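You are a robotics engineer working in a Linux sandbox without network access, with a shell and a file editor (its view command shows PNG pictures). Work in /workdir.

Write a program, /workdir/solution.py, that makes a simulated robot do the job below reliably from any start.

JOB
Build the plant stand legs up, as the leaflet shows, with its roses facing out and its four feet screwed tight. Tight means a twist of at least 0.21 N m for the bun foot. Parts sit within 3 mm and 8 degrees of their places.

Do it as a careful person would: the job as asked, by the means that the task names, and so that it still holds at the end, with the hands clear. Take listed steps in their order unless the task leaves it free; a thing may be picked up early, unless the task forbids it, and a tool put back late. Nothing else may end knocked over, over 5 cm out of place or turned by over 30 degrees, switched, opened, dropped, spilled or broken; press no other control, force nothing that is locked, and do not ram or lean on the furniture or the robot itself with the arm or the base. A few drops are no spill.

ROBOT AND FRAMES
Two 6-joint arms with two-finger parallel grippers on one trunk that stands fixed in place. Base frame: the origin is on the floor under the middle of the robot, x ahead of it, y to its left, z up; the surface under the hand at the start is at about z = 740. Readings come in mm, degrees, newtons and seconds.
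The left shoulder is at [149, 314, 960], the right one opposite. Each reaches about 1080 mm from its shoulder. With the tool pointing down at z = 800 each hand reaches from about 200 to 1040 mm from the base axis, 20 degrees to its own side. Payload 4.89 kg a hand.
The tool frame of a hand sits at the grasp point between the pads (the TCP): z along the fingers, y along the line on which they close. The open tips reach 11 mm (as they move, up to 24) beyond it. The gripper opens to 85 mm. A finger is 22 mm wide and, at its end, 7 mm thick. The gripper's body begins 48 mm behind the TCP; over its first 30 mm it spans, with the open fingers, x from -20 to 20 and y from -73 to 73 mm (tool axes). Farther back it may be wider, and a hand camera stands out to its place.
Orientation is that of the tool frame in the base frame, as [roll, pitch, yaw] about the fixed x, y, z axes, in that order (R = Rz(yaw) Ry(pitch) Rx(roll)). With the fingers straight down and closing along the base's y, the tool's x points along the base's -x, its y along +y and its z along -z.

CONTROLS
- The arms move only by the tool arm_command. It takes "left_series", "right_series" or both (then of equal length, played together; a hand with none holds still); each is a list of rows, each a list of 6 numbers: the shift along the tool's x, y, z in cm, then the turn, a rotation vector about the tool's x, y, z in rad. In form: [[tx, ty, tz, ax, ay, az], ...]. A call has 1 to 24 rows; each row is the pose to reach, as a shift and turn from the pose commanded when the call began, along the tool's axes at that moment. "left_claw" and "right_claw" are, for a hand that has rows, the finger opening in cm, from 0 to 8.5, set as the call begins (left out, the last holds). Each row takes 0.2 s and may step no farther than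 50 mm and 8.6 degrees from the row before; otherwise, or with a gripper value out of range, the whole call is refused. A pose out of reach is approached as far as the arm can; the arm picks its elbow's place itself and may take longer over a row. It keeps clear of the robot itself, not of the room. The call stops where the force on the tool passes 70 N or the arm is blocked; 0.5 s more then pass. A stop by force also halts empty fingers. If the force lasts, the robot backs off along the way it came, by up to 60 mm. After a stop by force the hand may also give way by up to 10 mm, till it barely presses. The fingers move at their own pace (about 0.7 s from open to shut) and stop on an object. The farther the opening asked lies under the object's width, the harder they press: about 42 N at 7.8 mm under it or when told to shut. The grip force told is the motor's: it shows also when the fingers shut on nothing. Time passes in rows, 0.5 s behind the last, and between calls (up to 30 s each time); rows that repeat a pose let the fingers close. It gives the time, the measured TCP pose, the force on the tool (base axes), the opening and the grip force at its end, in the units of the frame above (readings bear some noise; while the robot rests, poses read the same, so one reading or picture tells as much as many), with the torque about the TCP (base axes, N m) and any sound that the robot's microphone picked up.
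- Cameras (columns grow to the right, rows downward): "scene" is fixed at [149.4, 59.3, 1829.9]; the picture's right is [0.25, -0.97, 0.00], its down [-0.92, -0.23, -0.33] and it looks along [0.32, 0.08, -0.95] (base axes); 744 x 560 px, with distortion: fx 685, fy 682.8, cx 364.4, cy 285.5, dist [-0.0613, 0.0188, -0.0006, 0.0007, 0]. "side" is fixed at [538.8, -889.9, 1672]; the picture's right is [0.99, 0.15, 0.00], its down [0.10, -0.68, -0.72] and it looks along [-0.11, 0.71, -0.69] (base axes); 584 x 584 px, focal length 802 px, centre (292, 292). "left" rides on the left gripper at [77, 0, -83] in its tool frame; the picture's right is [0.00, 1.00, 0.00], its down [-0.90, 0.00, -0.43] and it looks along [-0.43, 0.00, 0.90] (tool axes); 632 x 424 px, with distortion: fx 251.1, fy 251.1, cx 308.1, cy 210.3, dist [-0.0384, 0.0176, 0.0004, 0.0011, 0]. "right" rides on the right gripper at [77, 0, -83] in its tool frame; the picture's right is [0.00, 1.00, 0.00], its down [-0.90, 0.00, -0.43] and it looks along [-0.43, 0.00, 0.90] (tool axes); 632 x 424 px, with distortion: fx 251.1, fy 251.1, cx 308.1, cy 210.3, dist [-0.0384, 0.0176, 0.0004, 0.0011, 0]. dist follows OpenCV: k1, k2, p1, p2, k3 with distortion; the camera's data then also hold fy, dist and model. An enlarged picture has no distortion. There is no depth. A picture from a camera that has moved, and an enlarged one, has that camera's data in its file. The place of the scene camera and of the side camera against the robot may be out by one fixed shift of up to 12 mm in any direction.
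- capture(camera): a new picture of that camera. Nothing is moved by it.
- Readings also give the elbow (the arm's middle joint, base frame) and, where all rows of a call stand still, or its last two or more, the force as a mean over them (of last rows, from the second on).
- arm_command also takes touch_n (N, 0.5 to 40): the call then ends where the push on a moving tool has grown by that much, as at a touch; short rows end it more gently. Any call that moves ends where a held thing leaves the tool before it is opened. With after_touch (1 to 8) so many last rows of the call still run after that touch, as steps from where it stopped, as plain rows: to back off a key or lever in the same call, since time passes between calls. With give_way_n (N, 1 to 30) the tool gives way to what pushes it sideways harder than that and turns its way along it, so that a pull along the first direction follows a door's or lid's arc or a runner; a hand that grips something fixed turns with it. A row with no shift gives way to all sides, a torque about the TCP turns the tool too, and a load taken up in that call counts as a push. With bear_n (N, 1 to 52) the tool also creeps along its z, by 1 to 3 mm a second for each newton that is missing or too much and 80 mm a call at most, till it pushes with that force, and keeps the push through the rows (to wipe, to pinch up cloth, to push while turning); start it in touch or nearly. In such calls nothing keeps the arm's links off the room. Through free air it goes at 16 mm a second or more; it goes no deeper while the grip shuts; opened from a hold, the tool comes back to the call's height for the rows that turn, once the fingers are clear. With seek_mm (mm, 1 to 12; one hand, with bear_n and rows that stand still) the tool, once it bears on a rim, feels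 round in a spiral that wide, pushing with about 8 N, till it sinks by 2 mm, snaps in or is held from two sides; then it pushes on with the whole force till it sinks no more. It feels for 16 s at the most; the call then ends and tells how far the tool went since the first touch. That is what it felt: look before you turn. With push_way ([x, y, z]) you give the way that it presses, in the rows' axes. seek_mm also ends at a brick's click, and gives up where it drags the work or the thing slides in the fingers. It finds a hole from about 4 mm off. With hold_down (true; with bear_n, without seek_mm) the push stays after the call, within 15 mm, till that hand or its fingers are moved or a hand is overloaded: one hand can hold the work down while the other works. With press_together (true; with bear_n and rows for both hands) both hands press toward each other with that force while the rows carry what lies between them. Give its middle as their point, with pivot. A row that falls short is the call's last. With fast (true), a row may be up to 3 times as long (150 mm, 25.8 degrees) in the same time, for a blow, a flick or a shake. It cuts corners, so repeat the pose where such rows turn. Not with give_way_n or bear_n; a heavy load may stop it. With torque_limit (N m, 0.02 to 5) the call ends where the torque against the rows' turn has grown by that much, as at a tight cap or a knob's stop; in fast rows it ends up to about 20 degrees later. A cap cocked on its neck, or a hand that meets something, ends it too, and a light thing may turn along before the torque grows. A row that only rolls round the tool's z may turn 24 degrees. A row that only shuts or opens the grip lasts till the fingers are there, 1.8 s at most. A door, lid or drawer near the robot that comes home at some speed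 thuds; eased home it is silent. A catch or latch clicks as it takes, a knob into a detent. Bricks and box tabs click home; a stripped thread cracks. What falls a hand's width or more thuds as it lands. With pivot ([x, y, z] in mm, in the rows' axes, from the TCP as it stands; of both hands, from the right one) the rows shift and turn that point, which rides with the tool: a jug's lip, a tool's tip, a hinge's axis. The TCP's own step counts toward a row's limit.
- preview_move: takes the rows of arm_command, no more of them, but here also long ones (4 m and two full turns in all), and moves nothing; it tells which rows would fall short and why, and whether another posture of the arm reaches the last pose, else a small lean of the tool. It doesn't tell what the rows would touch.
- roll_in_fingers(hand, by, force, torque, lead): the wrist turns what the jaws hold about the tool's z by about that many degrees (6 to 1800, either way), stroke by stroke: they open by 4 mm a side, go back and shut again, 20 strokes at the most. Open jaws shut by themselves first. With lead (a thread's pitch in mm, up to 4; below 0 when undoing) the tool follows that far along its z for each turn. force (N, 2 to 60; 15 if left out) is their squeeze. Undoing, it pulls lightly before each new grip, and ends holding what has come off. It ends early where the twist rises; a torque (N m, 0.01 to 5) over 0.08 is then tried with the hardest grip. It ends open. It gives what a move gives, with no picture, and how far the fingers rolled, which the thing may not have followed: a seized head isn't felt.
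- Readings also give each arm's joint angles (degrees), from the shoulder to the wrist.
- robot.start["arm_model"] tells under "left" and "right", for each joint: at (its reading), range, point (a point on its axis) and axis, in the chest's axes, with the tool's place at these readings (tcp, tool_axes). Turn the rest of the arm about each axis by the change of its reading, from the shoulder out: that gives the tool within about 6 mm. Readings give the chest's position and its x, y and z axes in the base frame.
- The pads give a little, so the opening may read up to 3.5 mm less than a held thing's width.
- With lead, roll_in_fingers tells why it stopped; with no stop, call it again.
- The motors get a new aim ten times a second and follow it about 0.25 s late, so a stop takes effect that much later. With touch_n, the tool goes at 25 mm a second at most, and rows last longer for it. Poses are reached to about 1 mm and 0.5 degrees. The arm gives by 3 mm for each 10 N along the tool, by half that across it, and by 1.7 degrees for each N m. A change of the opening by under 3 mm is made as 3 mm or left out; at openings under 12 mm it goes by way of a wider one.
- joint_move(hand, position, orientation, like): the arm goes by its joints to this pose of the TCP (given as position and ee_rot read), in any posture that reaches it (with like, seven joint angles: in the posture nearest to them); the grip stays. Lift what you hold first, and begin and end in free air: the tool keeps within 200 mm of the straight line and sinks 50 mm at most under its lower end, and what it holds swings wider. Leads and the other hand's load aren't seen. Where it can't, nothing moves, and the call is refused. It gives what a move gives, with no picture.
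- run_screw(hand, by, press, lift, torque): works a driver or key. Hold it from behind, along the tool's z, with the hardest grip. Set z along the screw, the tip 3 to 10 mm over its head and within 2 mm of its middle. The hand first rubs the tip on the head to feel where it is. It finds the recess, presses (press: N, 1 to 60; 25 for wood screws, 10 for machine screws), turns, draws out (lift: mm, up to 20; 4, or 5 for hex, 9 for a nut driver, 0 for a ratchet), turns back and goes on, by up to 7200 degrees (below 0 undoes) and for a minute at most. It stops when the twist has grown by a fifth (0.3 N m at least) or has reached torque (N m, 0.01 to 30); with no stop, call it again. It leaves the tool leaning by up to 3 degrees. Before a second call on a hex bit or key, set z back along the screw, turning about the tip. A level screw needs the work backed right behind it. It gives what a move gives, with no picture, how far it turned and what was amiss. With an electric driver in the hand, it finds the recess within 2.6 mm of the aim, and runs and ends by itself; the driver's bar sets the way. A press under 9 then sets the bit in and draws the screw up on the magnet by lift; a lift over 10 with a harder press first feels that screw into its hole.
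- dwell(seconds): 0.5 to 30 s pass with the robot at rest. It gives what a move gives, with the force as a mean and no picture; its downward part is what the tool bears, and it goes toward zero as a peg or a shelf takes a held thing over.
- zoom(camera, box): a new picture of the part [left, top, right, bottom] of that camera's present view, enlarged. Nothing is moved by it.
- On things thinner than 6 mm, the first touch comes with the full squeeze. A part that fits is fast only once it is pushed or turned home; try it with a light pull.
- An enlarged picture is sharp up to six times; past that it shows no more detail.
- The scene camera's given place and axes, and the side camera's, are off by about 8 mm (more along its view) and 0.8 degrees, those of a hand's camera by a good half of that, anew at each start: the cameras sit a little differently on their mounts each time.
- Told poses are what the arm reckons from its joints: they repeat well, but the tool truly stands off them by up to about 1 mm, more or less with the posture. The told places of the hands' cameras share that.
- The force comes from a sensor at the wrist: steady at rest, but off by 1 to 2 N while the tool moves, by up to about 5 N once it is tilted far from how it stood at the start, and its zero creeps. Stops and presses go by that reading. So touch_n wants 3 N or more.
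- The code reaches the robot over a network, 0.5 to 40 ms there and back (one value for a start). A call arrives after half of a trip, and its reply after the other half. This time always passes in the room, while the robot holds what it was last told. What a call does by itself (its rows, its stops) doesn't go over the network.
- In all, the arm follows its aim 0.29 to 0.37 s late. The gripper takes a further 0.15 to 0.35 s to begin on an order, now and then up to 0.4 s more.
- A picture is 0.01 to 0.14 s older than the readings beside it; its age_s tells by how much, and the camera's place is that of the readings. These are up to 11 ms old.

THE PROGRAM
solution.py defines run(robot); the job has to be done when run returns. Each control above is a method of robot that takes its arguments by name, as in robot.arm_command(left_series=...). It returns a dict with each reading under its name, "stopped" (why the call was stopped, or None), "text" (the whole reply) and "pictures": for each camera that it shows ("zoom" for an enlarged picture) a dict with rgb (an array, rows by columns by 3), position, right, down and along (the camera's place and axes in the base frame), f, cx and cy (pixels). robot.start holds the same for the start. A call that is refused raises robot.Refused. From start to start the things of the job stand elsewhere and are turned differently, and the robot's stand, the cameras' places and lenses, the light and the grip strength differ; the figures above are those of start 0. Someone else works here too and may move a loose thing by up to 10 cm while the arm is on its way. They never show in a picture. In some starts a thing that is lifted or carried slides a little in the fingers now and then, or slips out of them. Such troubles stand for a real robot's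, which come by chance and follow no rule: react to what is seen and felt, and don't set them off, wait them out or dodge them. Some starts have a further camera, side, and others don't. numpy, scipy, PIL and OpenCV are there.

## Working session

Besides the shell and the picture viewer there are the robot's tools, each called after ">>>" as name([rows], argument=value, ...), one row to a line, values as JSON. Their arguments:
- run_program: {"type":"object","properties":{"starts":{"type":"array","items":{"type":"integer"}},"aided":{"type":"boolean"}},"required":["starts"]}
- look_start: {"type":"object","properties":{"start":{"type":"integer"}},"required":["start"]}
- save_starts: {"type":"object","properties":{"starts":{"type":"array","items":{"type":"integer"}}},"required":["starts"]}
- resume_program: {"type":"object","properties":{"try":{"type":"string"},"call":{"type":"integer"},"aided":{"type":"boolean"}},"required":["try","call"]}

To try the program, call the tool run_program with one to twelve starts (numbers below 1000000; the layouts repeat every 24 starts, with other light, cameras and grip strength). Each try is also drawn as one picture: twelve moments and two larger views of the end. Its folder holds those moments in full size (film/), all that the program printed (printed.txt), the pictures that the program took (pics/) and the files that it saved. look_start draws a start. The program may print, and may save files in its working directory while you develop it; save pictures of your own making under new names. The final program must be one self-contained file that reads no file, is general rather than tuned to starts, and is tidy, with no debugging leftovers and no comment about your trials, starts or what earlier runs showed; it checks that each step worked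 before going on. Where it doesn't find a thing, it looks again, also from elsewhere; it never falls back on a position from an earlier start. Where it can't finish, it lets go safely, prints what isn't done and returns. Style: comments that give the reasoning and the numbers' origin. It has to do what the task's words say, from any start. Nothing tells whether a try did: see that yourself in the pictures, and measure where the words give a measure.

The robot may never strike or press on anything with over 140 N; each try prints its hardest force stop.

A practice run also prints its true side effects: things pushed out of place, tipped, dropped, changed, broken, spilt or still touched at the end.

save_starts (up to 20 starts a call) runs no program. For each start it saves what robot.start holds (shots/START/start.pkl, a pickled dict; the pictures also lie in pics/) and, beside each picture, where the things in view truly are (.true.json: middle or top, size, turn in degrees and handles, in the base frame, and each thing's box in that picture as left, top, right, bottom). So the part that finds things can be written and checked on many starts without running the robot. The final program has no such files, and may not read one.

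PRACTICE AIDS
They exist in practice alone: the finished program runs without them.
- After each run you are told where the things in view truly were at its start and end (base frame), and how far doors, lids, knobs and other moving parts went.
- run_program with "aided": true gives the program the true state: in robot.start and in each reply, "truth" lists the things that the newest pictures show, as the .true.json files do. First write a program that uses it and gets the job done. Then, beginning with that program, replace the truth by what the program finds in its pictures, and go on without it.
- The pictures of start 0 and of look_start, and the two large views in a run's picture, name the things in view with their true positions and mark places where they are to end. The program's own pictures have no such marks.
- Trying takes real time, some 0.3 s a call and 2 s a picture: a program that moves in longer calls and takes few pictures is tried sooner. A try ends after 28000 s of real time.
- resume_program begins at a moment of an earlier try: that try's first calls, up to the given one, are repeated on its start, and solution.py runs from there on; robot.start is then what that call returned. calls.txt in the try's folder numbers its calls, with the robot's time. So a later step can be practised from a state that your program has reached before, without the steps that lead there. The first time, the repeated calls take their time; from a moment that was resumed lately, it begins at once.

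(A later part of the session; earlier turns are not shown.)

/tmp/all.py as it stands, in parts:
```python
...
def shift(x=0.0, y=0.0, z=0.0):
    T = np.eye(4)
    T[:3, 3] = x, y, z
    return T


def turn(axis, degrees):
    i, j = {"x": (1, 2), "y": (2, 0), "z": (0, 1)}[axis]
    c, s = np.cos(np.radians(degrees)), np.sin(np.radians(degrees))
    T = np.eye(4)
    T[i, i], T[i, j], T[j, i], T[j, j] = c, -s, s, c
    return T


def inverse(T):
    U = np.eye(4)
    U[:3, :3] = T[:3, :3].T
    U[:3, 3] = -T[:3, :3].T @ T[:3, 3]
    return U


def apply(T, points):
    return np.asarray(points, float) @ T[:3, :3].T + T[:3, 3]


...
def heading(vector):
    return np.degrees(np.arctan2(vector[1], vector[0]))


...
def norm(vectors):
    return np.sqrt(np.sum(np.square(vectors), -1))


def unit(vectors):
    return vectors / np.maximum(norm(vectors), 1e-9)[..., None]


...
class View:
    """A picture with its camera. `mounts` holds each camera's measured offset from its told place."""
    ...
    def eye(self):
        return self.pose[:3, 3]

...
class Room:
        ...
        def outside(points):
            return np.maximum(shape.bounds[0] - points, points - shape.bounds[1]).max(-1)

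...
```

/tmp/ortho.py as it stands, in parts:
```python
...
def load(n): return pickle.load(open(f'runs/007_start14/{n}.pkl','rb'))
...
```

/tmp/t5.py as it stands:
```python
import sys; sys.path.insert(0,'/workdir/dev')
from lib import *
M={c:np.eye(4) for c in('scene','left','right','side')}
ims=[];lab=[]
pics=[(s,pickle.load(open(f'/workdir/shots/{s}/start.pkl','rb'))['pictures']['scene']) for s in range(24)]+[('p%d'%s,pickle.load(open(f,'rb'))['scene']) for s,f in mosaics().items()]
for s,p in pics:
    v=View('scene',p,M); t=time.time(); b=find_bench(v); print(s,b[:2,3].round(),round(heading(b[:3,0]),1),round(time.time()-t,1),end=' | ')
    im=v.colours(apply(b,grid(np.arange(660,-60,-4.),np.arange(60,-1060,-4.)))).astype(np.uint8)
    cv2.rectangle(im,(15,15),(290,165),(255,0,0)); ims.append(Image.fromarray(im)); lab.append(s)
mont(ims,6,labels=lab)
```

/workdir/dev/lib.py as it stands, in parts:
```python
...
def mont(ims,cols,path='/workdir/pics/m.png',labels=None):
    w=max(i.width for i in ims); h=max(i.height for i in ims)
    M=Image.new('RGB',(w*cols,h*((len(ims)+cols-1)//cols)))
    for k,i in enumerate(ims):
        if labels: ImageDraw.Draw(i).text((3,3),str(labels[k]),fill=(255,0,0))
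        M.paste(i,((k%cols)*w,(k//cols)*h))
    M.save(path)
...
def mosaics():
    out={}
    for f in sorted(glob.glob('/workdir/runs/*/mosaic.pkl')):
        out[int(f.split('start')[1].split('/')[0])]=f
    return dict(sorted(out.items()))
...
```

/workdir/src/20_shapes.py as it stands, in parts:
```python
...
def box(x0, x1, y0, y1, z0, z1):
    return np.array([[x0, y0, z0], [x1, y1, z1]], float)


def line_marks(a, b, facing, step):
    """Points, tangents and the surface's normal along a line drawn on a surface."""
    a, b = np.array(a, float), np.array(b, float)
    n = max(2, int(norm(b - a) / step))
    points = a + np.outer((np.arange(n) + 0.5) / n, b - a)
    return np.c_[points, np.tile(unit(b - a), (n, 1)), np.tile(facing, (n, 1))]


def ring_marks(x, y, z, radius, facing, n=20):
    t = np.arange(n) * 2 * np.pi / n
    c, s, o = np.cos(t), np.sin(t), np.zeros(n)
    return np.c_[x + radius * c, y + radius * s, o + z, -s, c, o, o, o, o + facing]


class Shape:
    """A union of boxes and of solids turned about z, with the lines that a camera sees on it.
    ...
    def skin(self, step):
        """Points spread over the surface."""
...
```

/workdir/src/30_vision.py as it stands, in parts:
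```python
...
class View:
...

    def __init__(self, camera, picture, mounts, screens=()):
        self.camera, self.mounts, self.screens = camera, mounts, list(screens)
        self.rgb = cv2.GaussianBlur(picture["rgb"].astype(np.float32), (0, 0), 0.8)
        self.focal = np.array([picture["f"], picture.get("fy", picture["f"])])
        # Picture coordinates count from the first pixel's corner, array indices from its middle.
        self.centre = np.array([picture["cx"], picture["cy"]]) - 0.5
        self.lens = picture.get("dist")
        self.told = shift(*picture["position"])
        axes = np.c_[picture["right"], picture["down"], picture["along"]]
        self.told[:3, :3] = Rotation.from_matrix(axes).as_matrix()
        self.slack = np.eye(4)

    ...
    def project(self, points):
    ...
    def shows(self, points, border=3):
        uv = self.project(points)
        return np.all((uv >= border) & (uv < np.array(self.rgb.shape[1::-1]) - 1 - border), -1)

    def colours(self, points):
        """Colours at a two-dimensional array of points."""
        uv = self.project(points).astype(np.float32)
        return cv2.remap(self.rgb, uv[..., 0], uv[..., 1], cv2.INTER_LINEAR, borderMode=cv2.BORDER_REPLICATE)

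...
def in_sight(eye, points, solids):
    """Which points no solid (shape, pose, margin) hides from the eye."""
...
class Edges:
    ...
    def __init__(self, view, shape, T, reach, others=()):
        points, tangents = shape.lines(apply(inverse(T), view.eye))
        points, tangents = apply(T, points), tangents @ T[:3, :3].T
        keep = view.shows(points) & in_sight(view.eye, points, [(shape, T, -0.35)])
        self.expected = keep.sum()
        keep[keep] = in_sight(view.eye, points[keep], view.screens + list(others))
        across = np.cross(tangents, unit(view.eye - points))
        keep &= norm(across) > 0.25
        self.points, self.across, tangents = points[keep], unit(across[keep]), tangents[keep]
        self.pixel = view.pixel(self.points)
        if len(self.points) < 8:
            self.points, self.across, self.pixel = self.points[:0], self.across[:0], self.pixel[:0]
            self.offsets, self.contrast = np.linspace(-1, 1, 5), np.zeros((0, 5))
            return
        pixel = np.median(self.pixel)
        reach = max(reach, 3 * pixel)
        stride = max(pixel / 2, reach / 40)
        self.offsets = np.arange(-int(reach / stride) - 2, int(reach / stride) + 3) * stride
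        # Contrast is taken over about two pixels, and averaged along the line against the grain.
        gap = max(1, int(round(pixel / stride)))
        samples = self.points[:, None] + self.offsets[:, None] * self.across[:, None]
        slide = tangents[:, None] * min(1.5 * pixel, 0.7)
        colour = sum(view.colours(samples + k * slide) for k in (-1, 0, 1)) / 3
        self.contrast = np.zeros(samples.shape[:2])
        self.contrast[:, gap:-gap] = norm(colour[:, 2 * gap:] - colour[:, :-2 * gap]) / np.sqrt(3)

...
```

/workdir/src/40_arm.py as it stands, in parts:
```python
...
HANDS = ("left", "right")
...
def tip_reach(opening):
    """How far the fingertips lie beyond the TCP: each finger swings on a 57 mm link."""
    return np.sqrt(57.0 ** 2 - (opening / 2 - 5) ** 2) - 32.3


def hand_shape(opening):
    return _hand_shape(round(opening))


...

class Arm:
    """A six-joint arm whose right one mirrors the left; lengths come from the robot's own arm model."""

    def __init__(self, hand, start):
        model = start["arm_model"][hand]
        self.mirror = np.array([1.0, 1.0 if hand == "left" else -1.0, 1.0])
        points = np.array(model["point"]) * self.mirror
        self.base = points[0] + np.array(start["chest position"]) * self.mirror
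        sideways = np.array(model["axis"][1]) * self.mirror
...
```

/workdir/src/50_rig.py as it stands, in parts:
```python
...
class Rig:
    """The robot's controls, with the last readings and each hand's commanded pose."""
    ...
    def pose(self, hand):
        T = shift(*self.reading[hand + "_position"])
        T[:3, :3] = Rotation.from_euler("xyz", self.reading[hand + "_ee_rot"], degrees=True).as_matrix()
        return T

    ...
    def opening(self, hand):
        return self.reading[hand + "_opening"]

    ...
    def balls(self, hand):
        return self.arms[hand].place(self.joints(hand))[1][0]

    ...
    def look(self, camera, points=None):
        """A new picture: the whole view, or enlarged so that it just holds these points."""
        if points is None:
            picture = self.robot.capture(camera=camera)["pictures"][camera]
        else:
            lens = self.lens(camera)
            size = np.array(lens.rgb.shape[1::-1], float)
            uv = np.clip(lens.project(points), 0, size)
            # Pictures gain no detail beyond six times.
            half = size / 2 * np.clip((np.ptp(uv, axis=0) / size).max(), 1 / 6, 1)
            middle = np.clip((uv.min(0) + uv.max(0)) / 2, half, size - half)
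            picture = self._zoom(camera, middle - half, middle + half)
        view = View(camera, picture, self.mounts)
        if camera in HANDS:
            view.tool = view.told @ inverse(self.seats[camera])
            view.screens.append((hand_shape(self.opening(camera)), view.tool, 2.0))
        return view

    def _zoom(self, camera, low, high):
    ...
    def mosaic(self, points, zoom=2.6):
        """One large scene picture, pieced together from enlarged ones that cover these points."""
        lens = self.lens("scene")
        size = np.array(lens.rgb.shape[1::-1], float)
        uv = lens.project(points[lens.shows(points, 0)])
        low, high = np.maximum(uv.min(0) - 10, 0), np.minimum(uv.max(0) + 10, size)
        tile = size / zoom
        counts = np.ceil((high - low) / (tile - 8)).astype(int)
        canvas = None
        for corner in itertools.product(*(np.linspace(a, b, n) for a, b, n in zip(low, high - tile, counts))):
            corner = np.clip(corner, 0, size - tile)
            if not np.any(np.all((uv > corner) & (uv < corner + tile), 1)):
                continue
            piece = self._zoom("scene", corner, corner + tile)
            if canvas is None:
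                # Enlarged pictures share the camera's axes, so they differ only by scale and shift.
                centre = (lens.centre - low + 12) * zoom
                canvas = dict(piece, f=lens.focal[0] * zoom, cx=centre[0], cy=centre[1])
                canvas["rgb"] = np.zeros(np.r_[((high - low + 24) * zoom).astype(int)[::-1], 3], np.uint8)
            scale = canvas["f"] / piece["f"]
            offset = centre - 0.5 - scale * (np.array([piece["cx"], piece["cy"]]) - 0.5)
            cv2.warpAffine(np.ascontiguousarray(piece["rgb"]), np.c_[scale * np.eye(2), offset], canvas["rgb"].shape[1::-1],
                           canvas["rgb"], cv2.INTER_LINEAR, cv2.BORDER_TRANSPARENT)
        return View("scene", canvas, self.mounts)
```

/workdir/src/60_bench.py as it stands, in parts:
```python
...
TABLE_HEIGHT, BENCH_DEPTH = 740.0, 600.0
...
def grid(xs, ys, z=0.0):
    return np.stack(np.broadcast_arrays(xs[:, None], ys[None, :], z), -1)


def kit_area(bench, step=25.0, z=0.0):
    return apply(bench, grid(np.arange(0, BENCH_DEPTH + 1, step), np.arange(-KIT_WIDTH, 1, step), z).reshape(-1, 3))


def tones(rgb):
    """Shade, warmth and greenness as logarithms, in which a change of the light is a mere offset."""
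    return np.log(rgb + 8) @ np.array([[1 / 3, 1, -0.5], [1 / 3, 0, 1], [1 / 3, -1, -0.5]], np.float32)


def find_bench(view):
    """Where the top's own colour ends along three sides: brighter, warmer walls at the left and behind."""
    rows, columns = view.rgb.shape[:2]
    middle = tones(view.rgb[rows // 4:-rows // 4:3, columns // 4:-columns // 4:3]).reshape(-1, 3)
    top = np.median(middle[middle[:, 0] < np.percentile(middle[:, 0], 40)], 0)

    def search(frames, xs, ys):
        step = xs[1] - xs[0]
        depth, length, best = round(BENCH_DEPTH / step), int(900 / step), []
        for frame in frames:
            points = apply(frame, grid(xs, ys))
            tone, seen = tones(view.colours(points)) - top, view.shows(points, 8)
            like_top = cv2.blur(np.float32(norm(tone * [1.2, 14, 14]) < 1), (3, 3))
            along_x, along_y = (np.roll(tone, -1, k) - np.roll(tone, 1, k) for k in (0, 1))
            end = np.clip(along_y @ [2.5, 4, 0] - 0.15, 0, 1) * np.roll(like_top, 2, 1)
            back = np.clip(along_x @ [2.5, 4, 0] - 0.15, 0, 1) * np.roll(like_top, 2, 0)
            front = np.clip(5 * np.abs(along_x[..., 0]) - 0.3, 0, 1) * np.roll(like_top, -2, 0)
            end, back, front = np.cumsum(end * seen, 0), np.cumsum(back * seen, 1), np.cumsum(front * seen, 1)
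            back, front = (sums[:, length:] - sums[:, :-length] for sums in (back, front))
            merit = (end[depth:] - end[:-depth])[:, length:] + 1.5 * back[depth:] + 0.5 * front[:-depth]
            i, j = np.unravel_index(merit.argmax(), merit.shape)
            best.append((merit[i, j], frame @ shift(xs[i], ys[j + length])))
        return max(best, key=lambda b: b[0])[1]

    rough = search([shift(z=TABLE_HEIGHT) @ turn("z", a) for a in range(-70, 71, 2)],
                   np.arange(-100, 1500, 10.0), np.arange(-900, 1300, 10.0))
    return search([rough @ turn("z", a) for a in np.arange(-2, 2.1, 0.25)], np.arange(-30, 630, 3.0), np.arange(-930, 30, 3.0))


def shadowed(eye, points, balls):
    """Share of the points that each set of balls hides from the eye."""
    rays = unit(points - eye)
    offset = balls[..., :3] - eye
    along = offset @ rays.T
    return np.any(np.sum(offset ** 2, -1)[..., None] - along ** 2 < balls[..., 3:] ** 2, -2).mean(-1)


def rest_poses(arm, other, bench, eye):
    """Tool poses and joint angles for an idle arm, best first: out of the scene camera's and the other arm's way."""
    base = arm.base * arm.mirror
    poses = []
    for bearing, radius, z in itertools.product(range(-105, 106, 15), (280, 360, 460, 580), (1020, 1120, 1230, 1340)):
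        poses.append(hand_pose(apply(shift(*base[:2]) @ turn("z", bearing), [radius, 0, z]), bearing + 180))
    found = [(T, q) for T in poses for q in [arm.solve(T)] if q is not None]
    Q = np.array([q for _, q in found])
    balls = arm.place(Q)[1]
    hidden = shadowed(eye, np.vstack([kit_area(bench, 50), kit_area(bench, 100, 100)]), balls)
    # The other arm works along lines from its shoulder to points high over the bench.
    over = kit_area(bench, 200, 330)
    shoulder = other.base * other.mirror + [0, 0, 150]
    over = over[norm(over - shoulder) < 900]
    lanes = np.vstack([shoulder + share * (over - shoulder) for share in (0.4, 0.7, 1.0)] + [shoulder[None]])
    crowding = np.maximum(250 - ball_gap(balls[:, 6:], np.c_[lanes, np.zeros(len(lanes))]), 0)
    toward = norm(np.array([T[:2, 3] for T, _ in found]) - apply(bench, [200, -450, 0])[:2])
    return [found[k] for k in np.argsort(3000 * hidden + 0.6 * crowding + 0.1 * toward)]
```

View /workdir/pics/m.png

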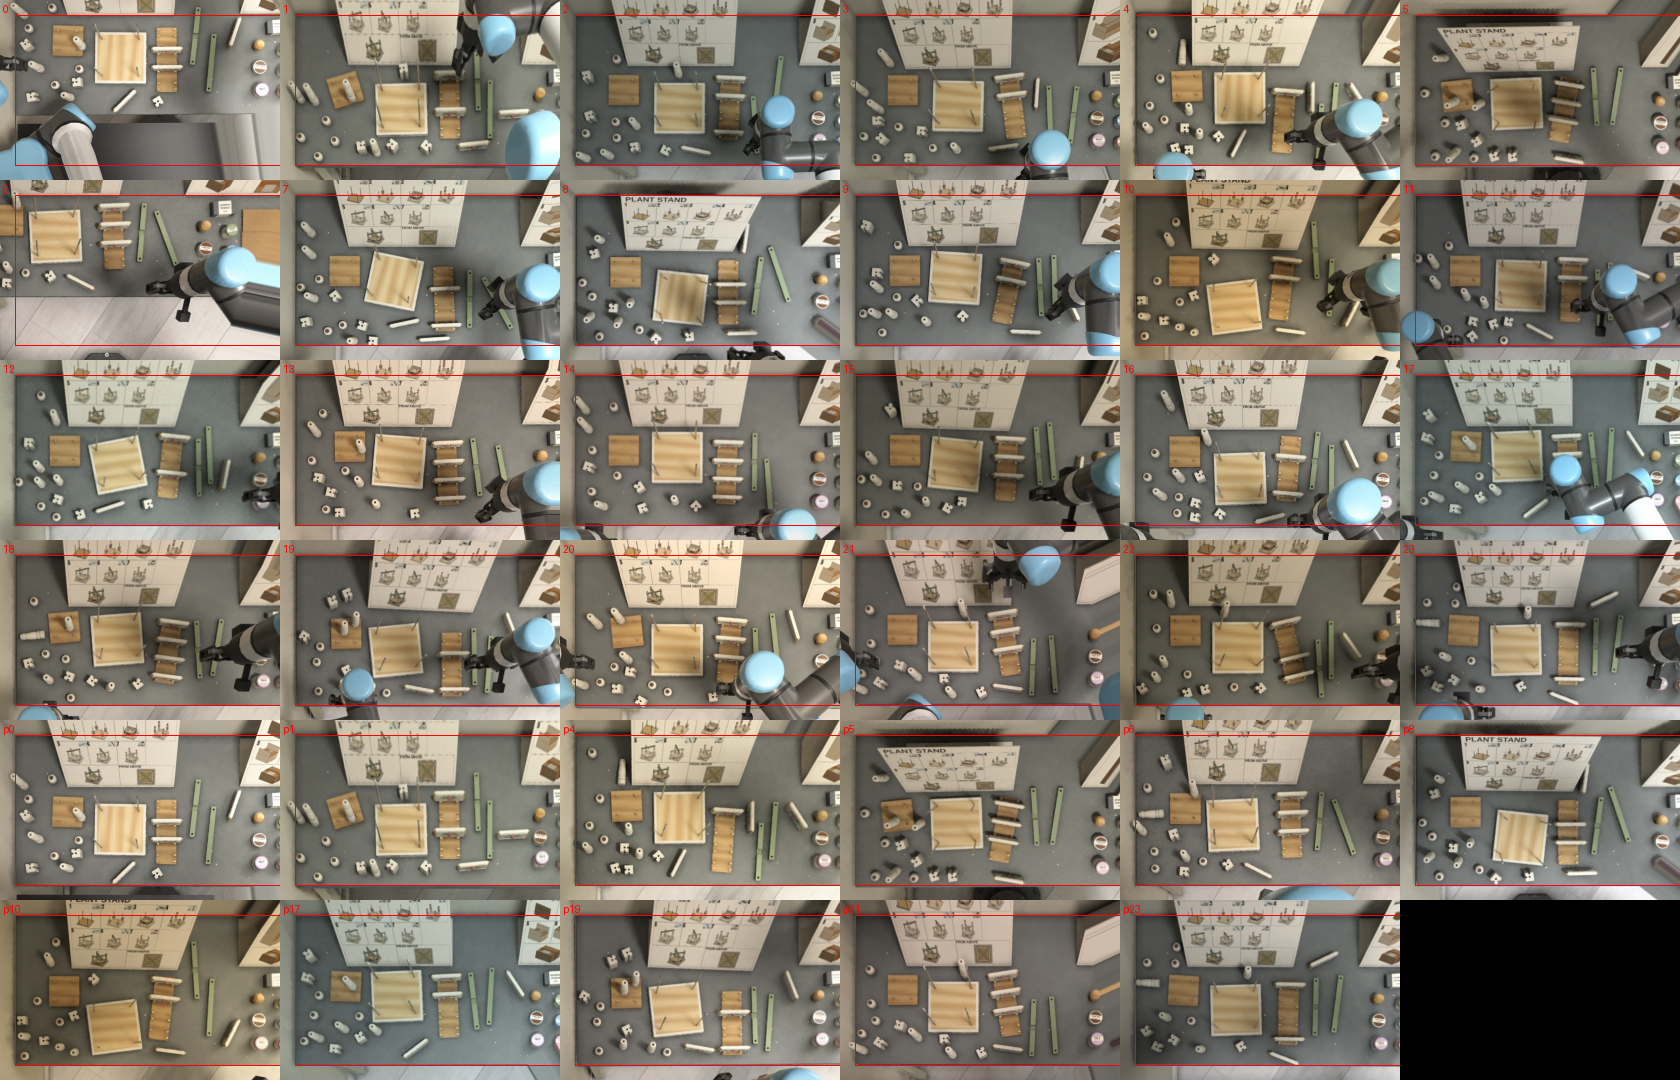

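```bash
cd /workdir && python3 - <<'E'
p='/workdir/src/60_bench.py'; s=open(p).read()
s=s.replace('''            i, j = np.unravel_index(merit.argmax(), merit.shape)
            best.append''','''            # The leaflet's lower edge is a long bright step too, but it leaves part of the top outside.
            area = np.cumsum(np.cumsum(like_top * seen, 0), 1)
            area = area[depth:] - area[:-depth]
            merit += (area[:, length:] - area[:, :-length]) * step / 100
            i, j = np.unravel_index(merit.argmax(), merit.shape)
            best.append''')
open(p,'w').write(s)
E
python3 /tmp/t5.py
```

```text
0 [-25. 595.] 0.5 0.5 | 1 [753. 180.] -45.5 0.5 | 2 [563.  22.] -45.2 0.5 | 3 [854. -41.] -44.2 0.5 | 4 [521. 657.] 0.2 0.5 | 5 [214. 648.] 1.0 0.5 | 6 [156. 606.] 1.2 0.5 | 7 [701. 221.] -44.5 0.5 | 8 [287. 596.] -0.5 0.5 | 9 [701. 157.] -46.0 0.5 | 10 [734. 258.] -46.2 0.5 | 11 [297. 654.] 0.8 0.5 | 12 [297. 669.] 0.5 0.5 | 13 [695. 150.] -45.0 0.5 | 14 [293. 737.] -0.2 0.5 | 15 [286. 619.] -1.2 0.5 | 16 [268. 697.] 0.2 0.5 | 17 [470. 581.] 0.2 0.5 | 18 [247. 593.] -0.2 0.5 | 19 [303. 621.] -1.5 0.5 | 20 [257. 527.] 0.5 0.5 | 21 [ 45. 624.] 0.5 0.5 | 22 [307. 753.] -0.2 0.5 | 23 [200. 780.] -0.5 0.5 | p0 [178. 595.] 1.0 0.5 | p1 [615.  41.] -45.0 0.5 | p4 [521. 657.] 0.0 0.5 | p5 [214. 648.] 1.0 0.5 | p6 [514. 757.] 0.0 0.5 | p8 [290. 596.] -0.8 0.5 | p10 [875. 103.] -45.2 0.5 | p17 [470. 581.] 0.2 0.5 | p19 [305. 622.] -1.8 0.5 | p21 [247. 627.] 0.5 0.5 | p23 [197. 667.] -0.2 0.5 | 
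```

```bash
cd /workdir && python3 - <<'E'
p='/workdir/src/60_bench.py'; s=open(p).read()
a=s.index("            # The leaflet's lower edge"); b=s.index("            i, j = np.unravel_index(merit.argmax()")
s=s[:a]+s[b:]
s=s.replace('''            end, back, front = np.cumsum(end * seen, 0), np.cumsum(back * seen, 1), np.cumsum(front * seen, 1)
''','''            # The leaflet's lower edge is a long bright step too, but more of the top lies beyond it.
            beyond = like_top * seen
            end = end - 2 * np.roll(cv2.blur(beyond, (int(60 / step), 1)), -int(45 / step), 1)
            back = back - 2 * np.roll(cv2.blur(beyond, (1, int(60 / step))), -int(45 / step), 0)
            end, back, front = np.cumsum(end * seen, 0), np.cumsum(back * seen, 1), np.cumsum(front * seen, 1)
''')
s=s.replace("np.arange(-30, 630, 3.0), np.arange(-930, 30, 3.0)","np.arange(-30, 720, 3.0), np.arange(-930, 120, 3.0)")
s=s.replace('''    return search([rough @ turn("z", a) for a in np.arange(-2, 2.1, 0.25)], np''','''    return search([rough @ turn("z", a) for a in np.arange(-2, 2.1, 0.25)],
                  np''')
open(p,'w').write(s)
E
python3 /tmp/t5.py
```

```text
0 [351. 594.] 2.0 0.5 | 1 [891.  39.] -45.0 0.5 | 2 [826.  -0.] -45.2 0.5 | 3 [854. -41.] -44.2 0.5 | 4 [521. 657.] 0.2 0.5 | 5 [441. 654.] 0.5 0.5 | 6 [530. 760.] -0.2 0.5 | 7 [844.  78.] -44.2 0.5 | 8 [507. 593.] -0.2 0.5 | 9 [842.  11.] -46.0 0.5 | 10 [875. 103.] -45.2 0.5 | 11 [504. 660.] 0.5 0.5 | 12 [501. 810.] 0.2 0.5 | 13 [839.   5.] -44.7 0.5 | 14 [494. 734.] 0.0 0.5 | 15 [494. 607.] 0.0 0.5 | 16 [487. 700.] 0.0 0.5 | 17 [468. 581.] 0.5 0.5 | 18 [450. 593.] -0.2 0.5 | 19 [507. 610.] 0.2 0.5 | 20 [461. 702.] 0.8 0.5 | 21 [370. 607.] 4.0 0.5 | 22 [510. 753.] -0.5 0.5 | 23 [406. 777.] -0.5 0.6 | p0 [178. 593.]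 1.0 0.6 | p1 [892.  38.] -45.0 0.6 | p4 [521. 657.] 0.0 0.6 | p5 [440. 654.] 0.5 0.6 | p6 [529. 760.] -0.2 0.6 | p8 [507. 593.] -0.2 0.6 | p10 [875. 103.] -45.2 0.6 | p17 [470. 581.] 0.2 0.6 | p19 [507. 613.] -0.2 0.6 | p21 [247. 627.] 0.5 0.6 | p23 [406. 777.] -0.5 0.6 | 
```

```bash
cd /workdir && cat > /tmp/t6.py <<'E'
import sys; sys.path.insert(0,'/workdir/dev')
from lib import *
M={c:np.eye(4) for c in('scene','left','right','side')}
ims=[];lab=[]
pics=[(s,pickle.load(open(f'/workdir/shots/{s}/start.pkl','rb'))['pictures']['scene']) for s in range(24)]+[('p%d'%s,pickle.load(open(f,'rb'))['scene']) for s,f in mosaics().items()]
for s,p in pics:
    view=View('scene',p,M)
    tone=tones(cv2.GaussianBlur(view.rgb,(0,0),1))
    rows, columns = view.rgb.shape[:2]; mid=np.s_[rows//4:-rows//4,columns//4:-columns//4]
    middle=tone[mid].reshape(-1,3); top=np.median(middle[middle[:, 0] < np.percentile(middle[:, 0], 40)], 0)
    even=(np.hypot(*np.gradient(tone[...,0]))<.025)&(norm((tone-top)*[1.0,12,12])<1)
    even=cv2.morphologyEx(even.astype(np.uint8),cv2.MORPH_OPEN,np.ones((5,5),np.uint8))
    n,labels=cv2.connectedComponents(even,connectivity=4)
    cnt=np.bincount(labels[mid].ravel(),minlength=n); cnt[0]=0
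    R=labels==cnt.argmax()
    im=view.rgb.copy(); im[even>0]=im[even>0]*.5+[0,0,120]; im[R]=im[R]*.5+[120,0,0]
    ims.append(Image.fromarray(im.astype(np.uint8)).resize((310,233))); lab.append(s)
mont(ims,6,labels=lab)
E
python3 /tmp/t6.py
```

```text
(no output)
```

View /workdir/pics/m.png

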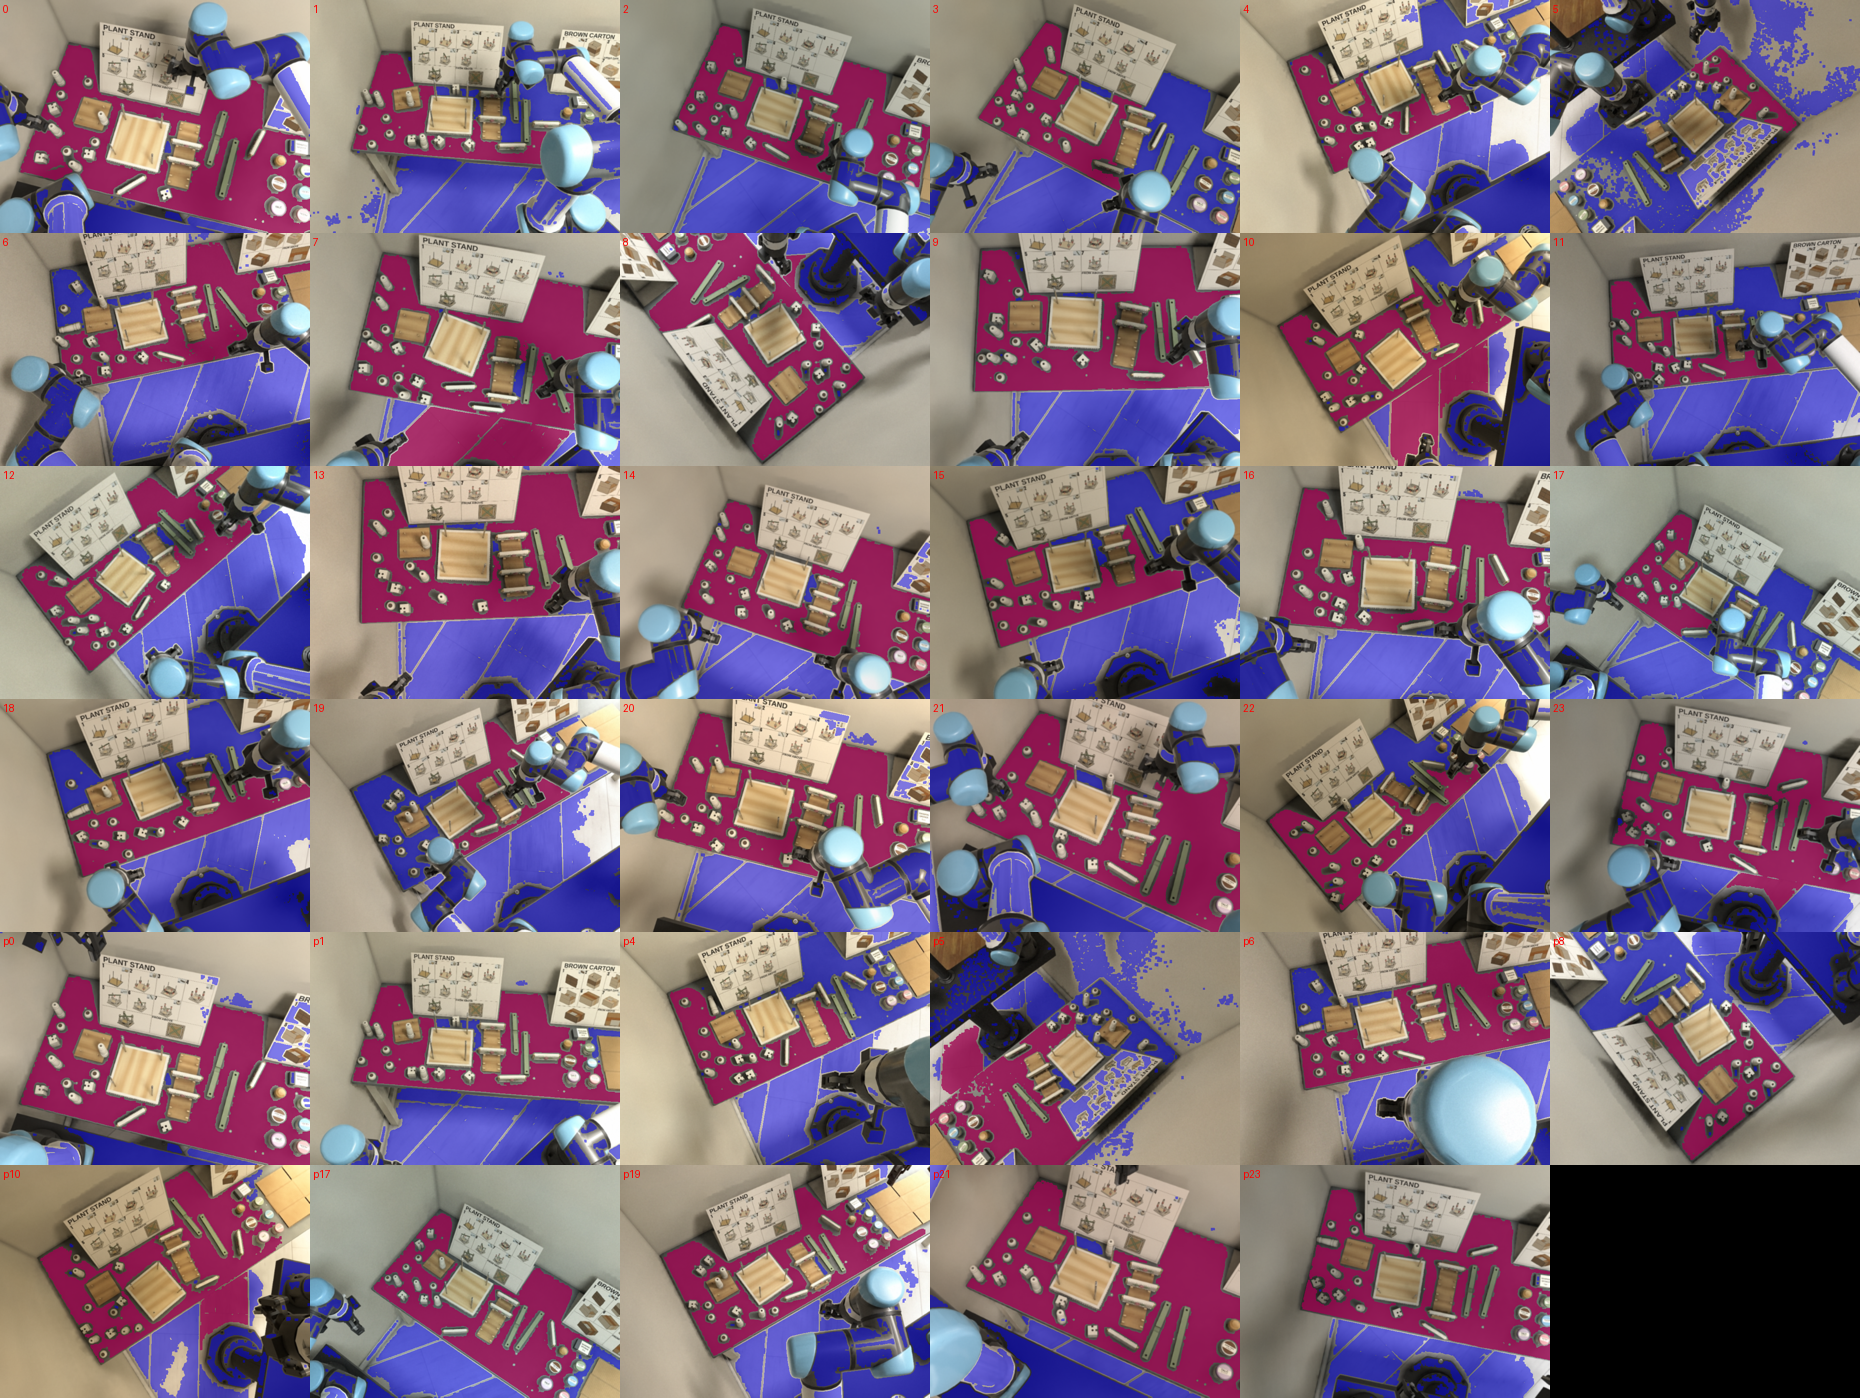

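```bash
cd /workdir && python3 - <<'E'
p='/workdir/src/60_bench.py'; s=open(p).read()
a=s.index('def find_bench'); b=s.index('def rest_poses')
s=s[:a]+'''def behind(eye, points, balls):
    """Which points a set of balls hides from the eye; there may be several sets."""
    offset = (balls[..., :3] - eye).astype(np.float32)
    along = offset @ unit(points - eye).astype(np.float32).T
    return np.any(along ** 2 > np.sum(offset ** 2, -1, keepdims=True) - balls[..., 3:] ** 2, -2)


def find_bench(view):
    """Where the top's own colour ends along three sides, with brighter, warmer walls at the left and behind."""
    rows, columns = view.rgb.shape[:2]
    middle = tones(view.rgb[rows // 4:-rows // 4, columns // 4:-columns // 4]).reshape(-1, 3)
    middle = middle[middle[:, 0] < np.median(middle[:, 0])]
    top = np.median(middle[middle[:, 1] < np.median(middle[:, 1])], 0)

    def search(frames, xs, ys, strictness):
        step = xs[1] - xs[0]
        depth, length, best = round(BENCH_DEPTH / step), int(900 / step), []
        for frame in frames:
            points = apply(frame, grid(xs, ys))
            tone, seen = tones(view.colours(points)) - top, view.clear(points)
            like_top = cv2.blur(np.float32(norm(tone * [1.2, 12, 12]) < 1), (3, 3)) * seen
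            along_x, along_y = (np.roll(tone, -1, k) - np.roll(tone, 1, k) for k in (0, 1))
            end = np.clip(along_y @ [2.5, 4, 0] - 0.15, 0, 1) * np.roll(like_top, 2, 1)
            back = np.clip(along_x @ [2.5, 4, 0] - 0.15, 0, 1) * np.roll(like_top, 2, 0)
            front = np.clip(5 * np.abs(along_x[..., 0]) - 0.3, 0, 1) * np.roll(like_top, -2, 0)
            # The leaflet's edges are long bright steps too, but more of the top lies beyond them.
            beyond = strictness * cv2.blur(like_top, (5, 5))
            end, back = end - np.roll(beyond, -6, 1), back - np.roll(beyond, -6, 0)
            end, back, front = np.cumsum(end * seen, 0), np.cumsum(back * seen, 1), np.cumsum(front * seen, 1)
            back, front = (sums[:, length:] - sums[:, :-length] for sums in (back, front))
            merit = (end[depth:] - end[:-depth])[:, length:] + back[depth:] + 0.7 * front[:-depth]
            i, j = np.unravel_index(merit.argmax(), merit.shape)
            best.append((merit[i, j], frame @ shift(xs[i], ys[j + length])))
        return max(best, key=lambda b: b[0])[1]

    rough = search([shift(z=TABLE_HEIGHT) @ turn("z", a) for a in range(-70, 71, 2)],
                   np.arange(-100, 1500, 10.0), np.arange(-900, 1300, 10.0), 1.5)
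    return search([rough @ turn("z", a) for a in np.arange(-2, 2.1, 0.25)],
                  np.arange(-30, 630, 3.0), np.arange(-930, 30, 3.0), 0.0)


'''+s[b:]
s=s.replace("hidden = shadowed(eye, np.vstack([kit_area(bench, 50), kit_area(bench, 100, 100)]), balls)","hidden = behind(eye, np.vstack([kit_area(bench, 50), kit_area(bench, 100, 100)]), balls).mean(1)")
open(p,'w').write(s)

p='/workdir/src/30_vision.py'; s=open(p).read()
s=s.replace('''    def __init__(self, camera, picture, mounts, screens=()):
        self.camera, self.mounts, self.screens = camera, mounts, list(screens)
        self.rgb = cv2.GaussianBlur(picture["rgb"].astype(np.float32), (0, 0), 0.8)
''','''    def __init__(self, camera, picture, mounts):
        self.camera, self.mounts = camera, mounts
        self.rgb = cv2.GaussianBlur(picture["rgb"].astype(np.float32), (0, 0), 0.8)
        self.open = picture.get("open", np.ones(self.rgb.shape[:2], np.uint8))
''')
s=s.replace('''    def colours(self, points):''','''    def clear(self, points):
        """Which points are in the picture and not behind the robot."""
        uv = np.clip(np.rint(self.project(points)), 0, np.array(self.open.shape[::-1]) - 1).astype(int)
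        return self.shows(points) & (self.open[uv[..., 1], uv[..., 0]] > 0)

    def cover(self, points):
        """Mark the outline round these points as hidden by the robot."""
        points = points[apply(inverse(self.pose), points)[:, 2] > 10]
        if len(points) > 2:
            cv2.fillConvexPoly(self.open, cv2.convexHull(np.rint(self.project(points)).astype(np.int32)), 0)

    def colours(self, points):''')
s=s.replace('''        keep = view.shows(points) & in_sight(view.eye, points, [(shape, T, -0.35)])
        self.expected = keep.sum()
        keep[keep] = in_sight(view.eye, points[keep], view.screens + list(others))
''','''        keep = view.clear(points)
        keep[keep] = in_sight(view.eye, points[keep], [(shape, T, -0.35), *others])
''')
open(p,'w').write(s)

p='/workdir/src/50_rig.py'; s=open(p).read()
s=s.replace('''        view = View(camera, picture, self.mounts)
        if camera in HANDS:
            view.tool = view.told @ inverse(self.seats[camera])
            view.screens.append((hand_shape(self.opening(camera)), view.tool, 2.0))
        return view
''','''        return self._view(camera, picture)

    def _view(self, camera, picture):
        """A picture's view, with the parts of the robot that are in the way marked."""
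        view = View(camera, picture, self.mounts)
        if camera in HANDS:
            view.tool = view.told @ inverse(self.seats[camera])
            for b in finger_boxes(self.opening(camera)):
                view.cover(apply(view.tool, corners(b + [[-1.5], [1.5]])))
        else:
            for ball in np.vstack([self.balls(hand) for hand in HANDS]):
                view.cover(ball[:3] + ring_marks(0, 0, 0, ball[3] + 12, 1, 12)[:, :3] @ view.pose[:3, :3].T)
        return view
''')
s=s.replace('''        return View("scene", canvas, self.mounts)''','''        return self._view("scene", canvas)''')
s=s.replace('''canvas["rgb"] = np.zeros(np.r_[((high - low + 24) * zoom).astype(int)[::-1], 3], np.uint8)
''','''canvas["open"] = np.zeros(((high - low + 24) * zoom).astype(int)[::-1], np.uint8)
                canvas["rgb"] = np.zeros(canvas["open"].shape + (3,), np.uint8)
''')
s=s.replace('''            cv2.warpAffine(np.ascontiguousarray(piece["rgb"]), np.c_[scale * np.eye(2), offset], canvas["rgb"].shape[1::-1],
                           canvas["rgb"], cv2.INTER_LINEAR, cv2.BORDER_TRANSPARENT)
''','''            for layer, content in (("rgb", piece["rgb"]), ("open", np.ones(piece["rgb"].shape[:2], np.uint8))):
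                cv2.warpAffine(np.ascontiguousarray(content), np.c_[scale * np.eye(2), offset], canvas["open"].shape[::-1],
                               canvas[layer], cv2.INTER_LINEAR, cv2.BORDER_TRANSPARENT)
        canvas["open"] = cv2.erode(canvas["open"], np.ones((9, 9), np.uint8))
''')
open(p,'w').write(s)

p='/workdir/src/20_shapes.py'; s=open(p).read()
s=s.replace('''def line_marks(''','''def corners(bounds):
    return np.array(list(itertools.product(*np.transpose(bounds))))


def line_marks(''')
open(p,'w').write(s)

p='/workdir/src/40_arm.py'; s=open(p).read()
a=s.index('def hand_shape'); b=s.index('class Arm')
s=s[:a]+'''def finger_boxes(opening):
    """Both fingers with their links, and the palm, in the tool frame; measured with the other hand's camera."""
    h, tip = opening / 2, tip_reach(opening)
    elbow = 64.5 + 0.13 * opening
    finger = [box(-11, 11, h, h + 7.5, tip - 38, tip), box(-9, 9, h, h + 14, tip - 45, tip - 6.5),
              box(-15, 15, h + 2, h + 34, tip - 62, tip - 44), box(-19.5, 19.5, 5, h + 12, -90, tip - 52),
              box(-15, 15, h + 15, (h + 34 + elbow) / 2, -80, tip - 58), box(-15, 15, 40, elbow, -98, tip - 76)]
    return finger + [np.sort(b * [1, -1, 1], 0) for b in finger] + [box(-20, 20, -42, 42, -105, -48)]


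@functools.cache
def hand_skin(opening):
    """Points over the whole hand: fingers, wrist coupling, its plug, and the camera on its stalk."""
    plug = box(-57, -33, -18, 18, -126, -84)
    camera = [box(36, 53, -6, 6, -130, -112), box(53, 70, -6, 6, -122, -104), box(64, 102, -13, 13, -120, -84)]
    return Shape(hidden=finger_boxes(opening) + [plug] + camera, turned=[(0, 0, [(-165, 38), (-101, 38)])]).skin(6)


'''+s[b:]
open(p,'w').write(s)
E
cat >> dev/lib.py <<'E'
class Fake:
    def __init__(s,st): s.start=st
def rig_for(s,reading=None):
    rig=Rig(Fake(pickle.load(open(f'/workdir/shots/{s%24}/start.pkl','rb'))))
    if reading: rig.reading.update(reading)
    return rig
def load_mosaic(s):
    d=pickle.load(open(mosaics()[s],'rb')); rig=rig_for(s,d['reading']); m=d['mosaic']
    if 'open' not in m: m['open']=cv2.erode((m['rgb'].max(-1)>0).astype(np.uint8),np.ones((9,9),np.uint8))
    return rig,rig._view('scene',d['scene']),rig._view('scene',m)
E
cat > /tmp/t5.py <<'E'
import sys; sys.path.insert(0,'/workdir/dev')
from lib import *
def views():
    for s in range(24):
        rig=rig_for(s); yield s,rig._view('scene',rig.robot.start['pictures']['scene'])
    for s in mosaics(): yield 'p%d'%s,load_mosaic(s)[1]
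for s,v in views():
    t=time.time(); b=find_bench(v); print(s,b[:2,3].round(),round(heading(b[:3,0]),1),end=' | ')
E
python3 /tmp/t5.py
```

```text
0 [177. 594.] 1.0 | 1 [891.  39.] -45.0 | 2 [826.  -0.] -45.2 | 3 [854. -41.] -44.2 | 4 [521. 657.] 0.2 | 5 [431. 651.] 1.0 | 6 [511. 757.] 0.2 | 7 [844.  78.] -44.2 | 8 [507. 593.] -0.2 | 9 [842.  11.] -46.0 | 10 [875. 103.] -45.2 | 11 [494. 659.] 0.5 | 12 [500. 810.] 0.2 | 13 [839.   5.] -44.7 | 14 [494. 734.] 0.0 | 15 [491. 607.] 0.2 | 16 [474. 697.] 0.5 | 17 [470. 581.] 0.2 | 18 [450. 593.] -0.2 | 19 [507. 613.] -0.2 | 20 [449. 702.] 0.8 | 21 [247. 627.] 0.2 | 22 [510. 753.] -0.5 | 23 [406. 777.] -0.5 | p0 [178. 593.] 1.0 | p1 [892.  37.] -45.0 | p4 [521. 657.] 0.0 | p5 [431. 651.] 1.0 | p6 [511. 754.] 0.5 | p8 [507. 593.] -0.2 | p10 [875. 103.] -45.2 | p17 [470. 581.] 0.2 | p19 [507. 610.] 0.2 | p21 [247. 627.] 0.5 | p23 [406. 780.] -0.8 | 
```

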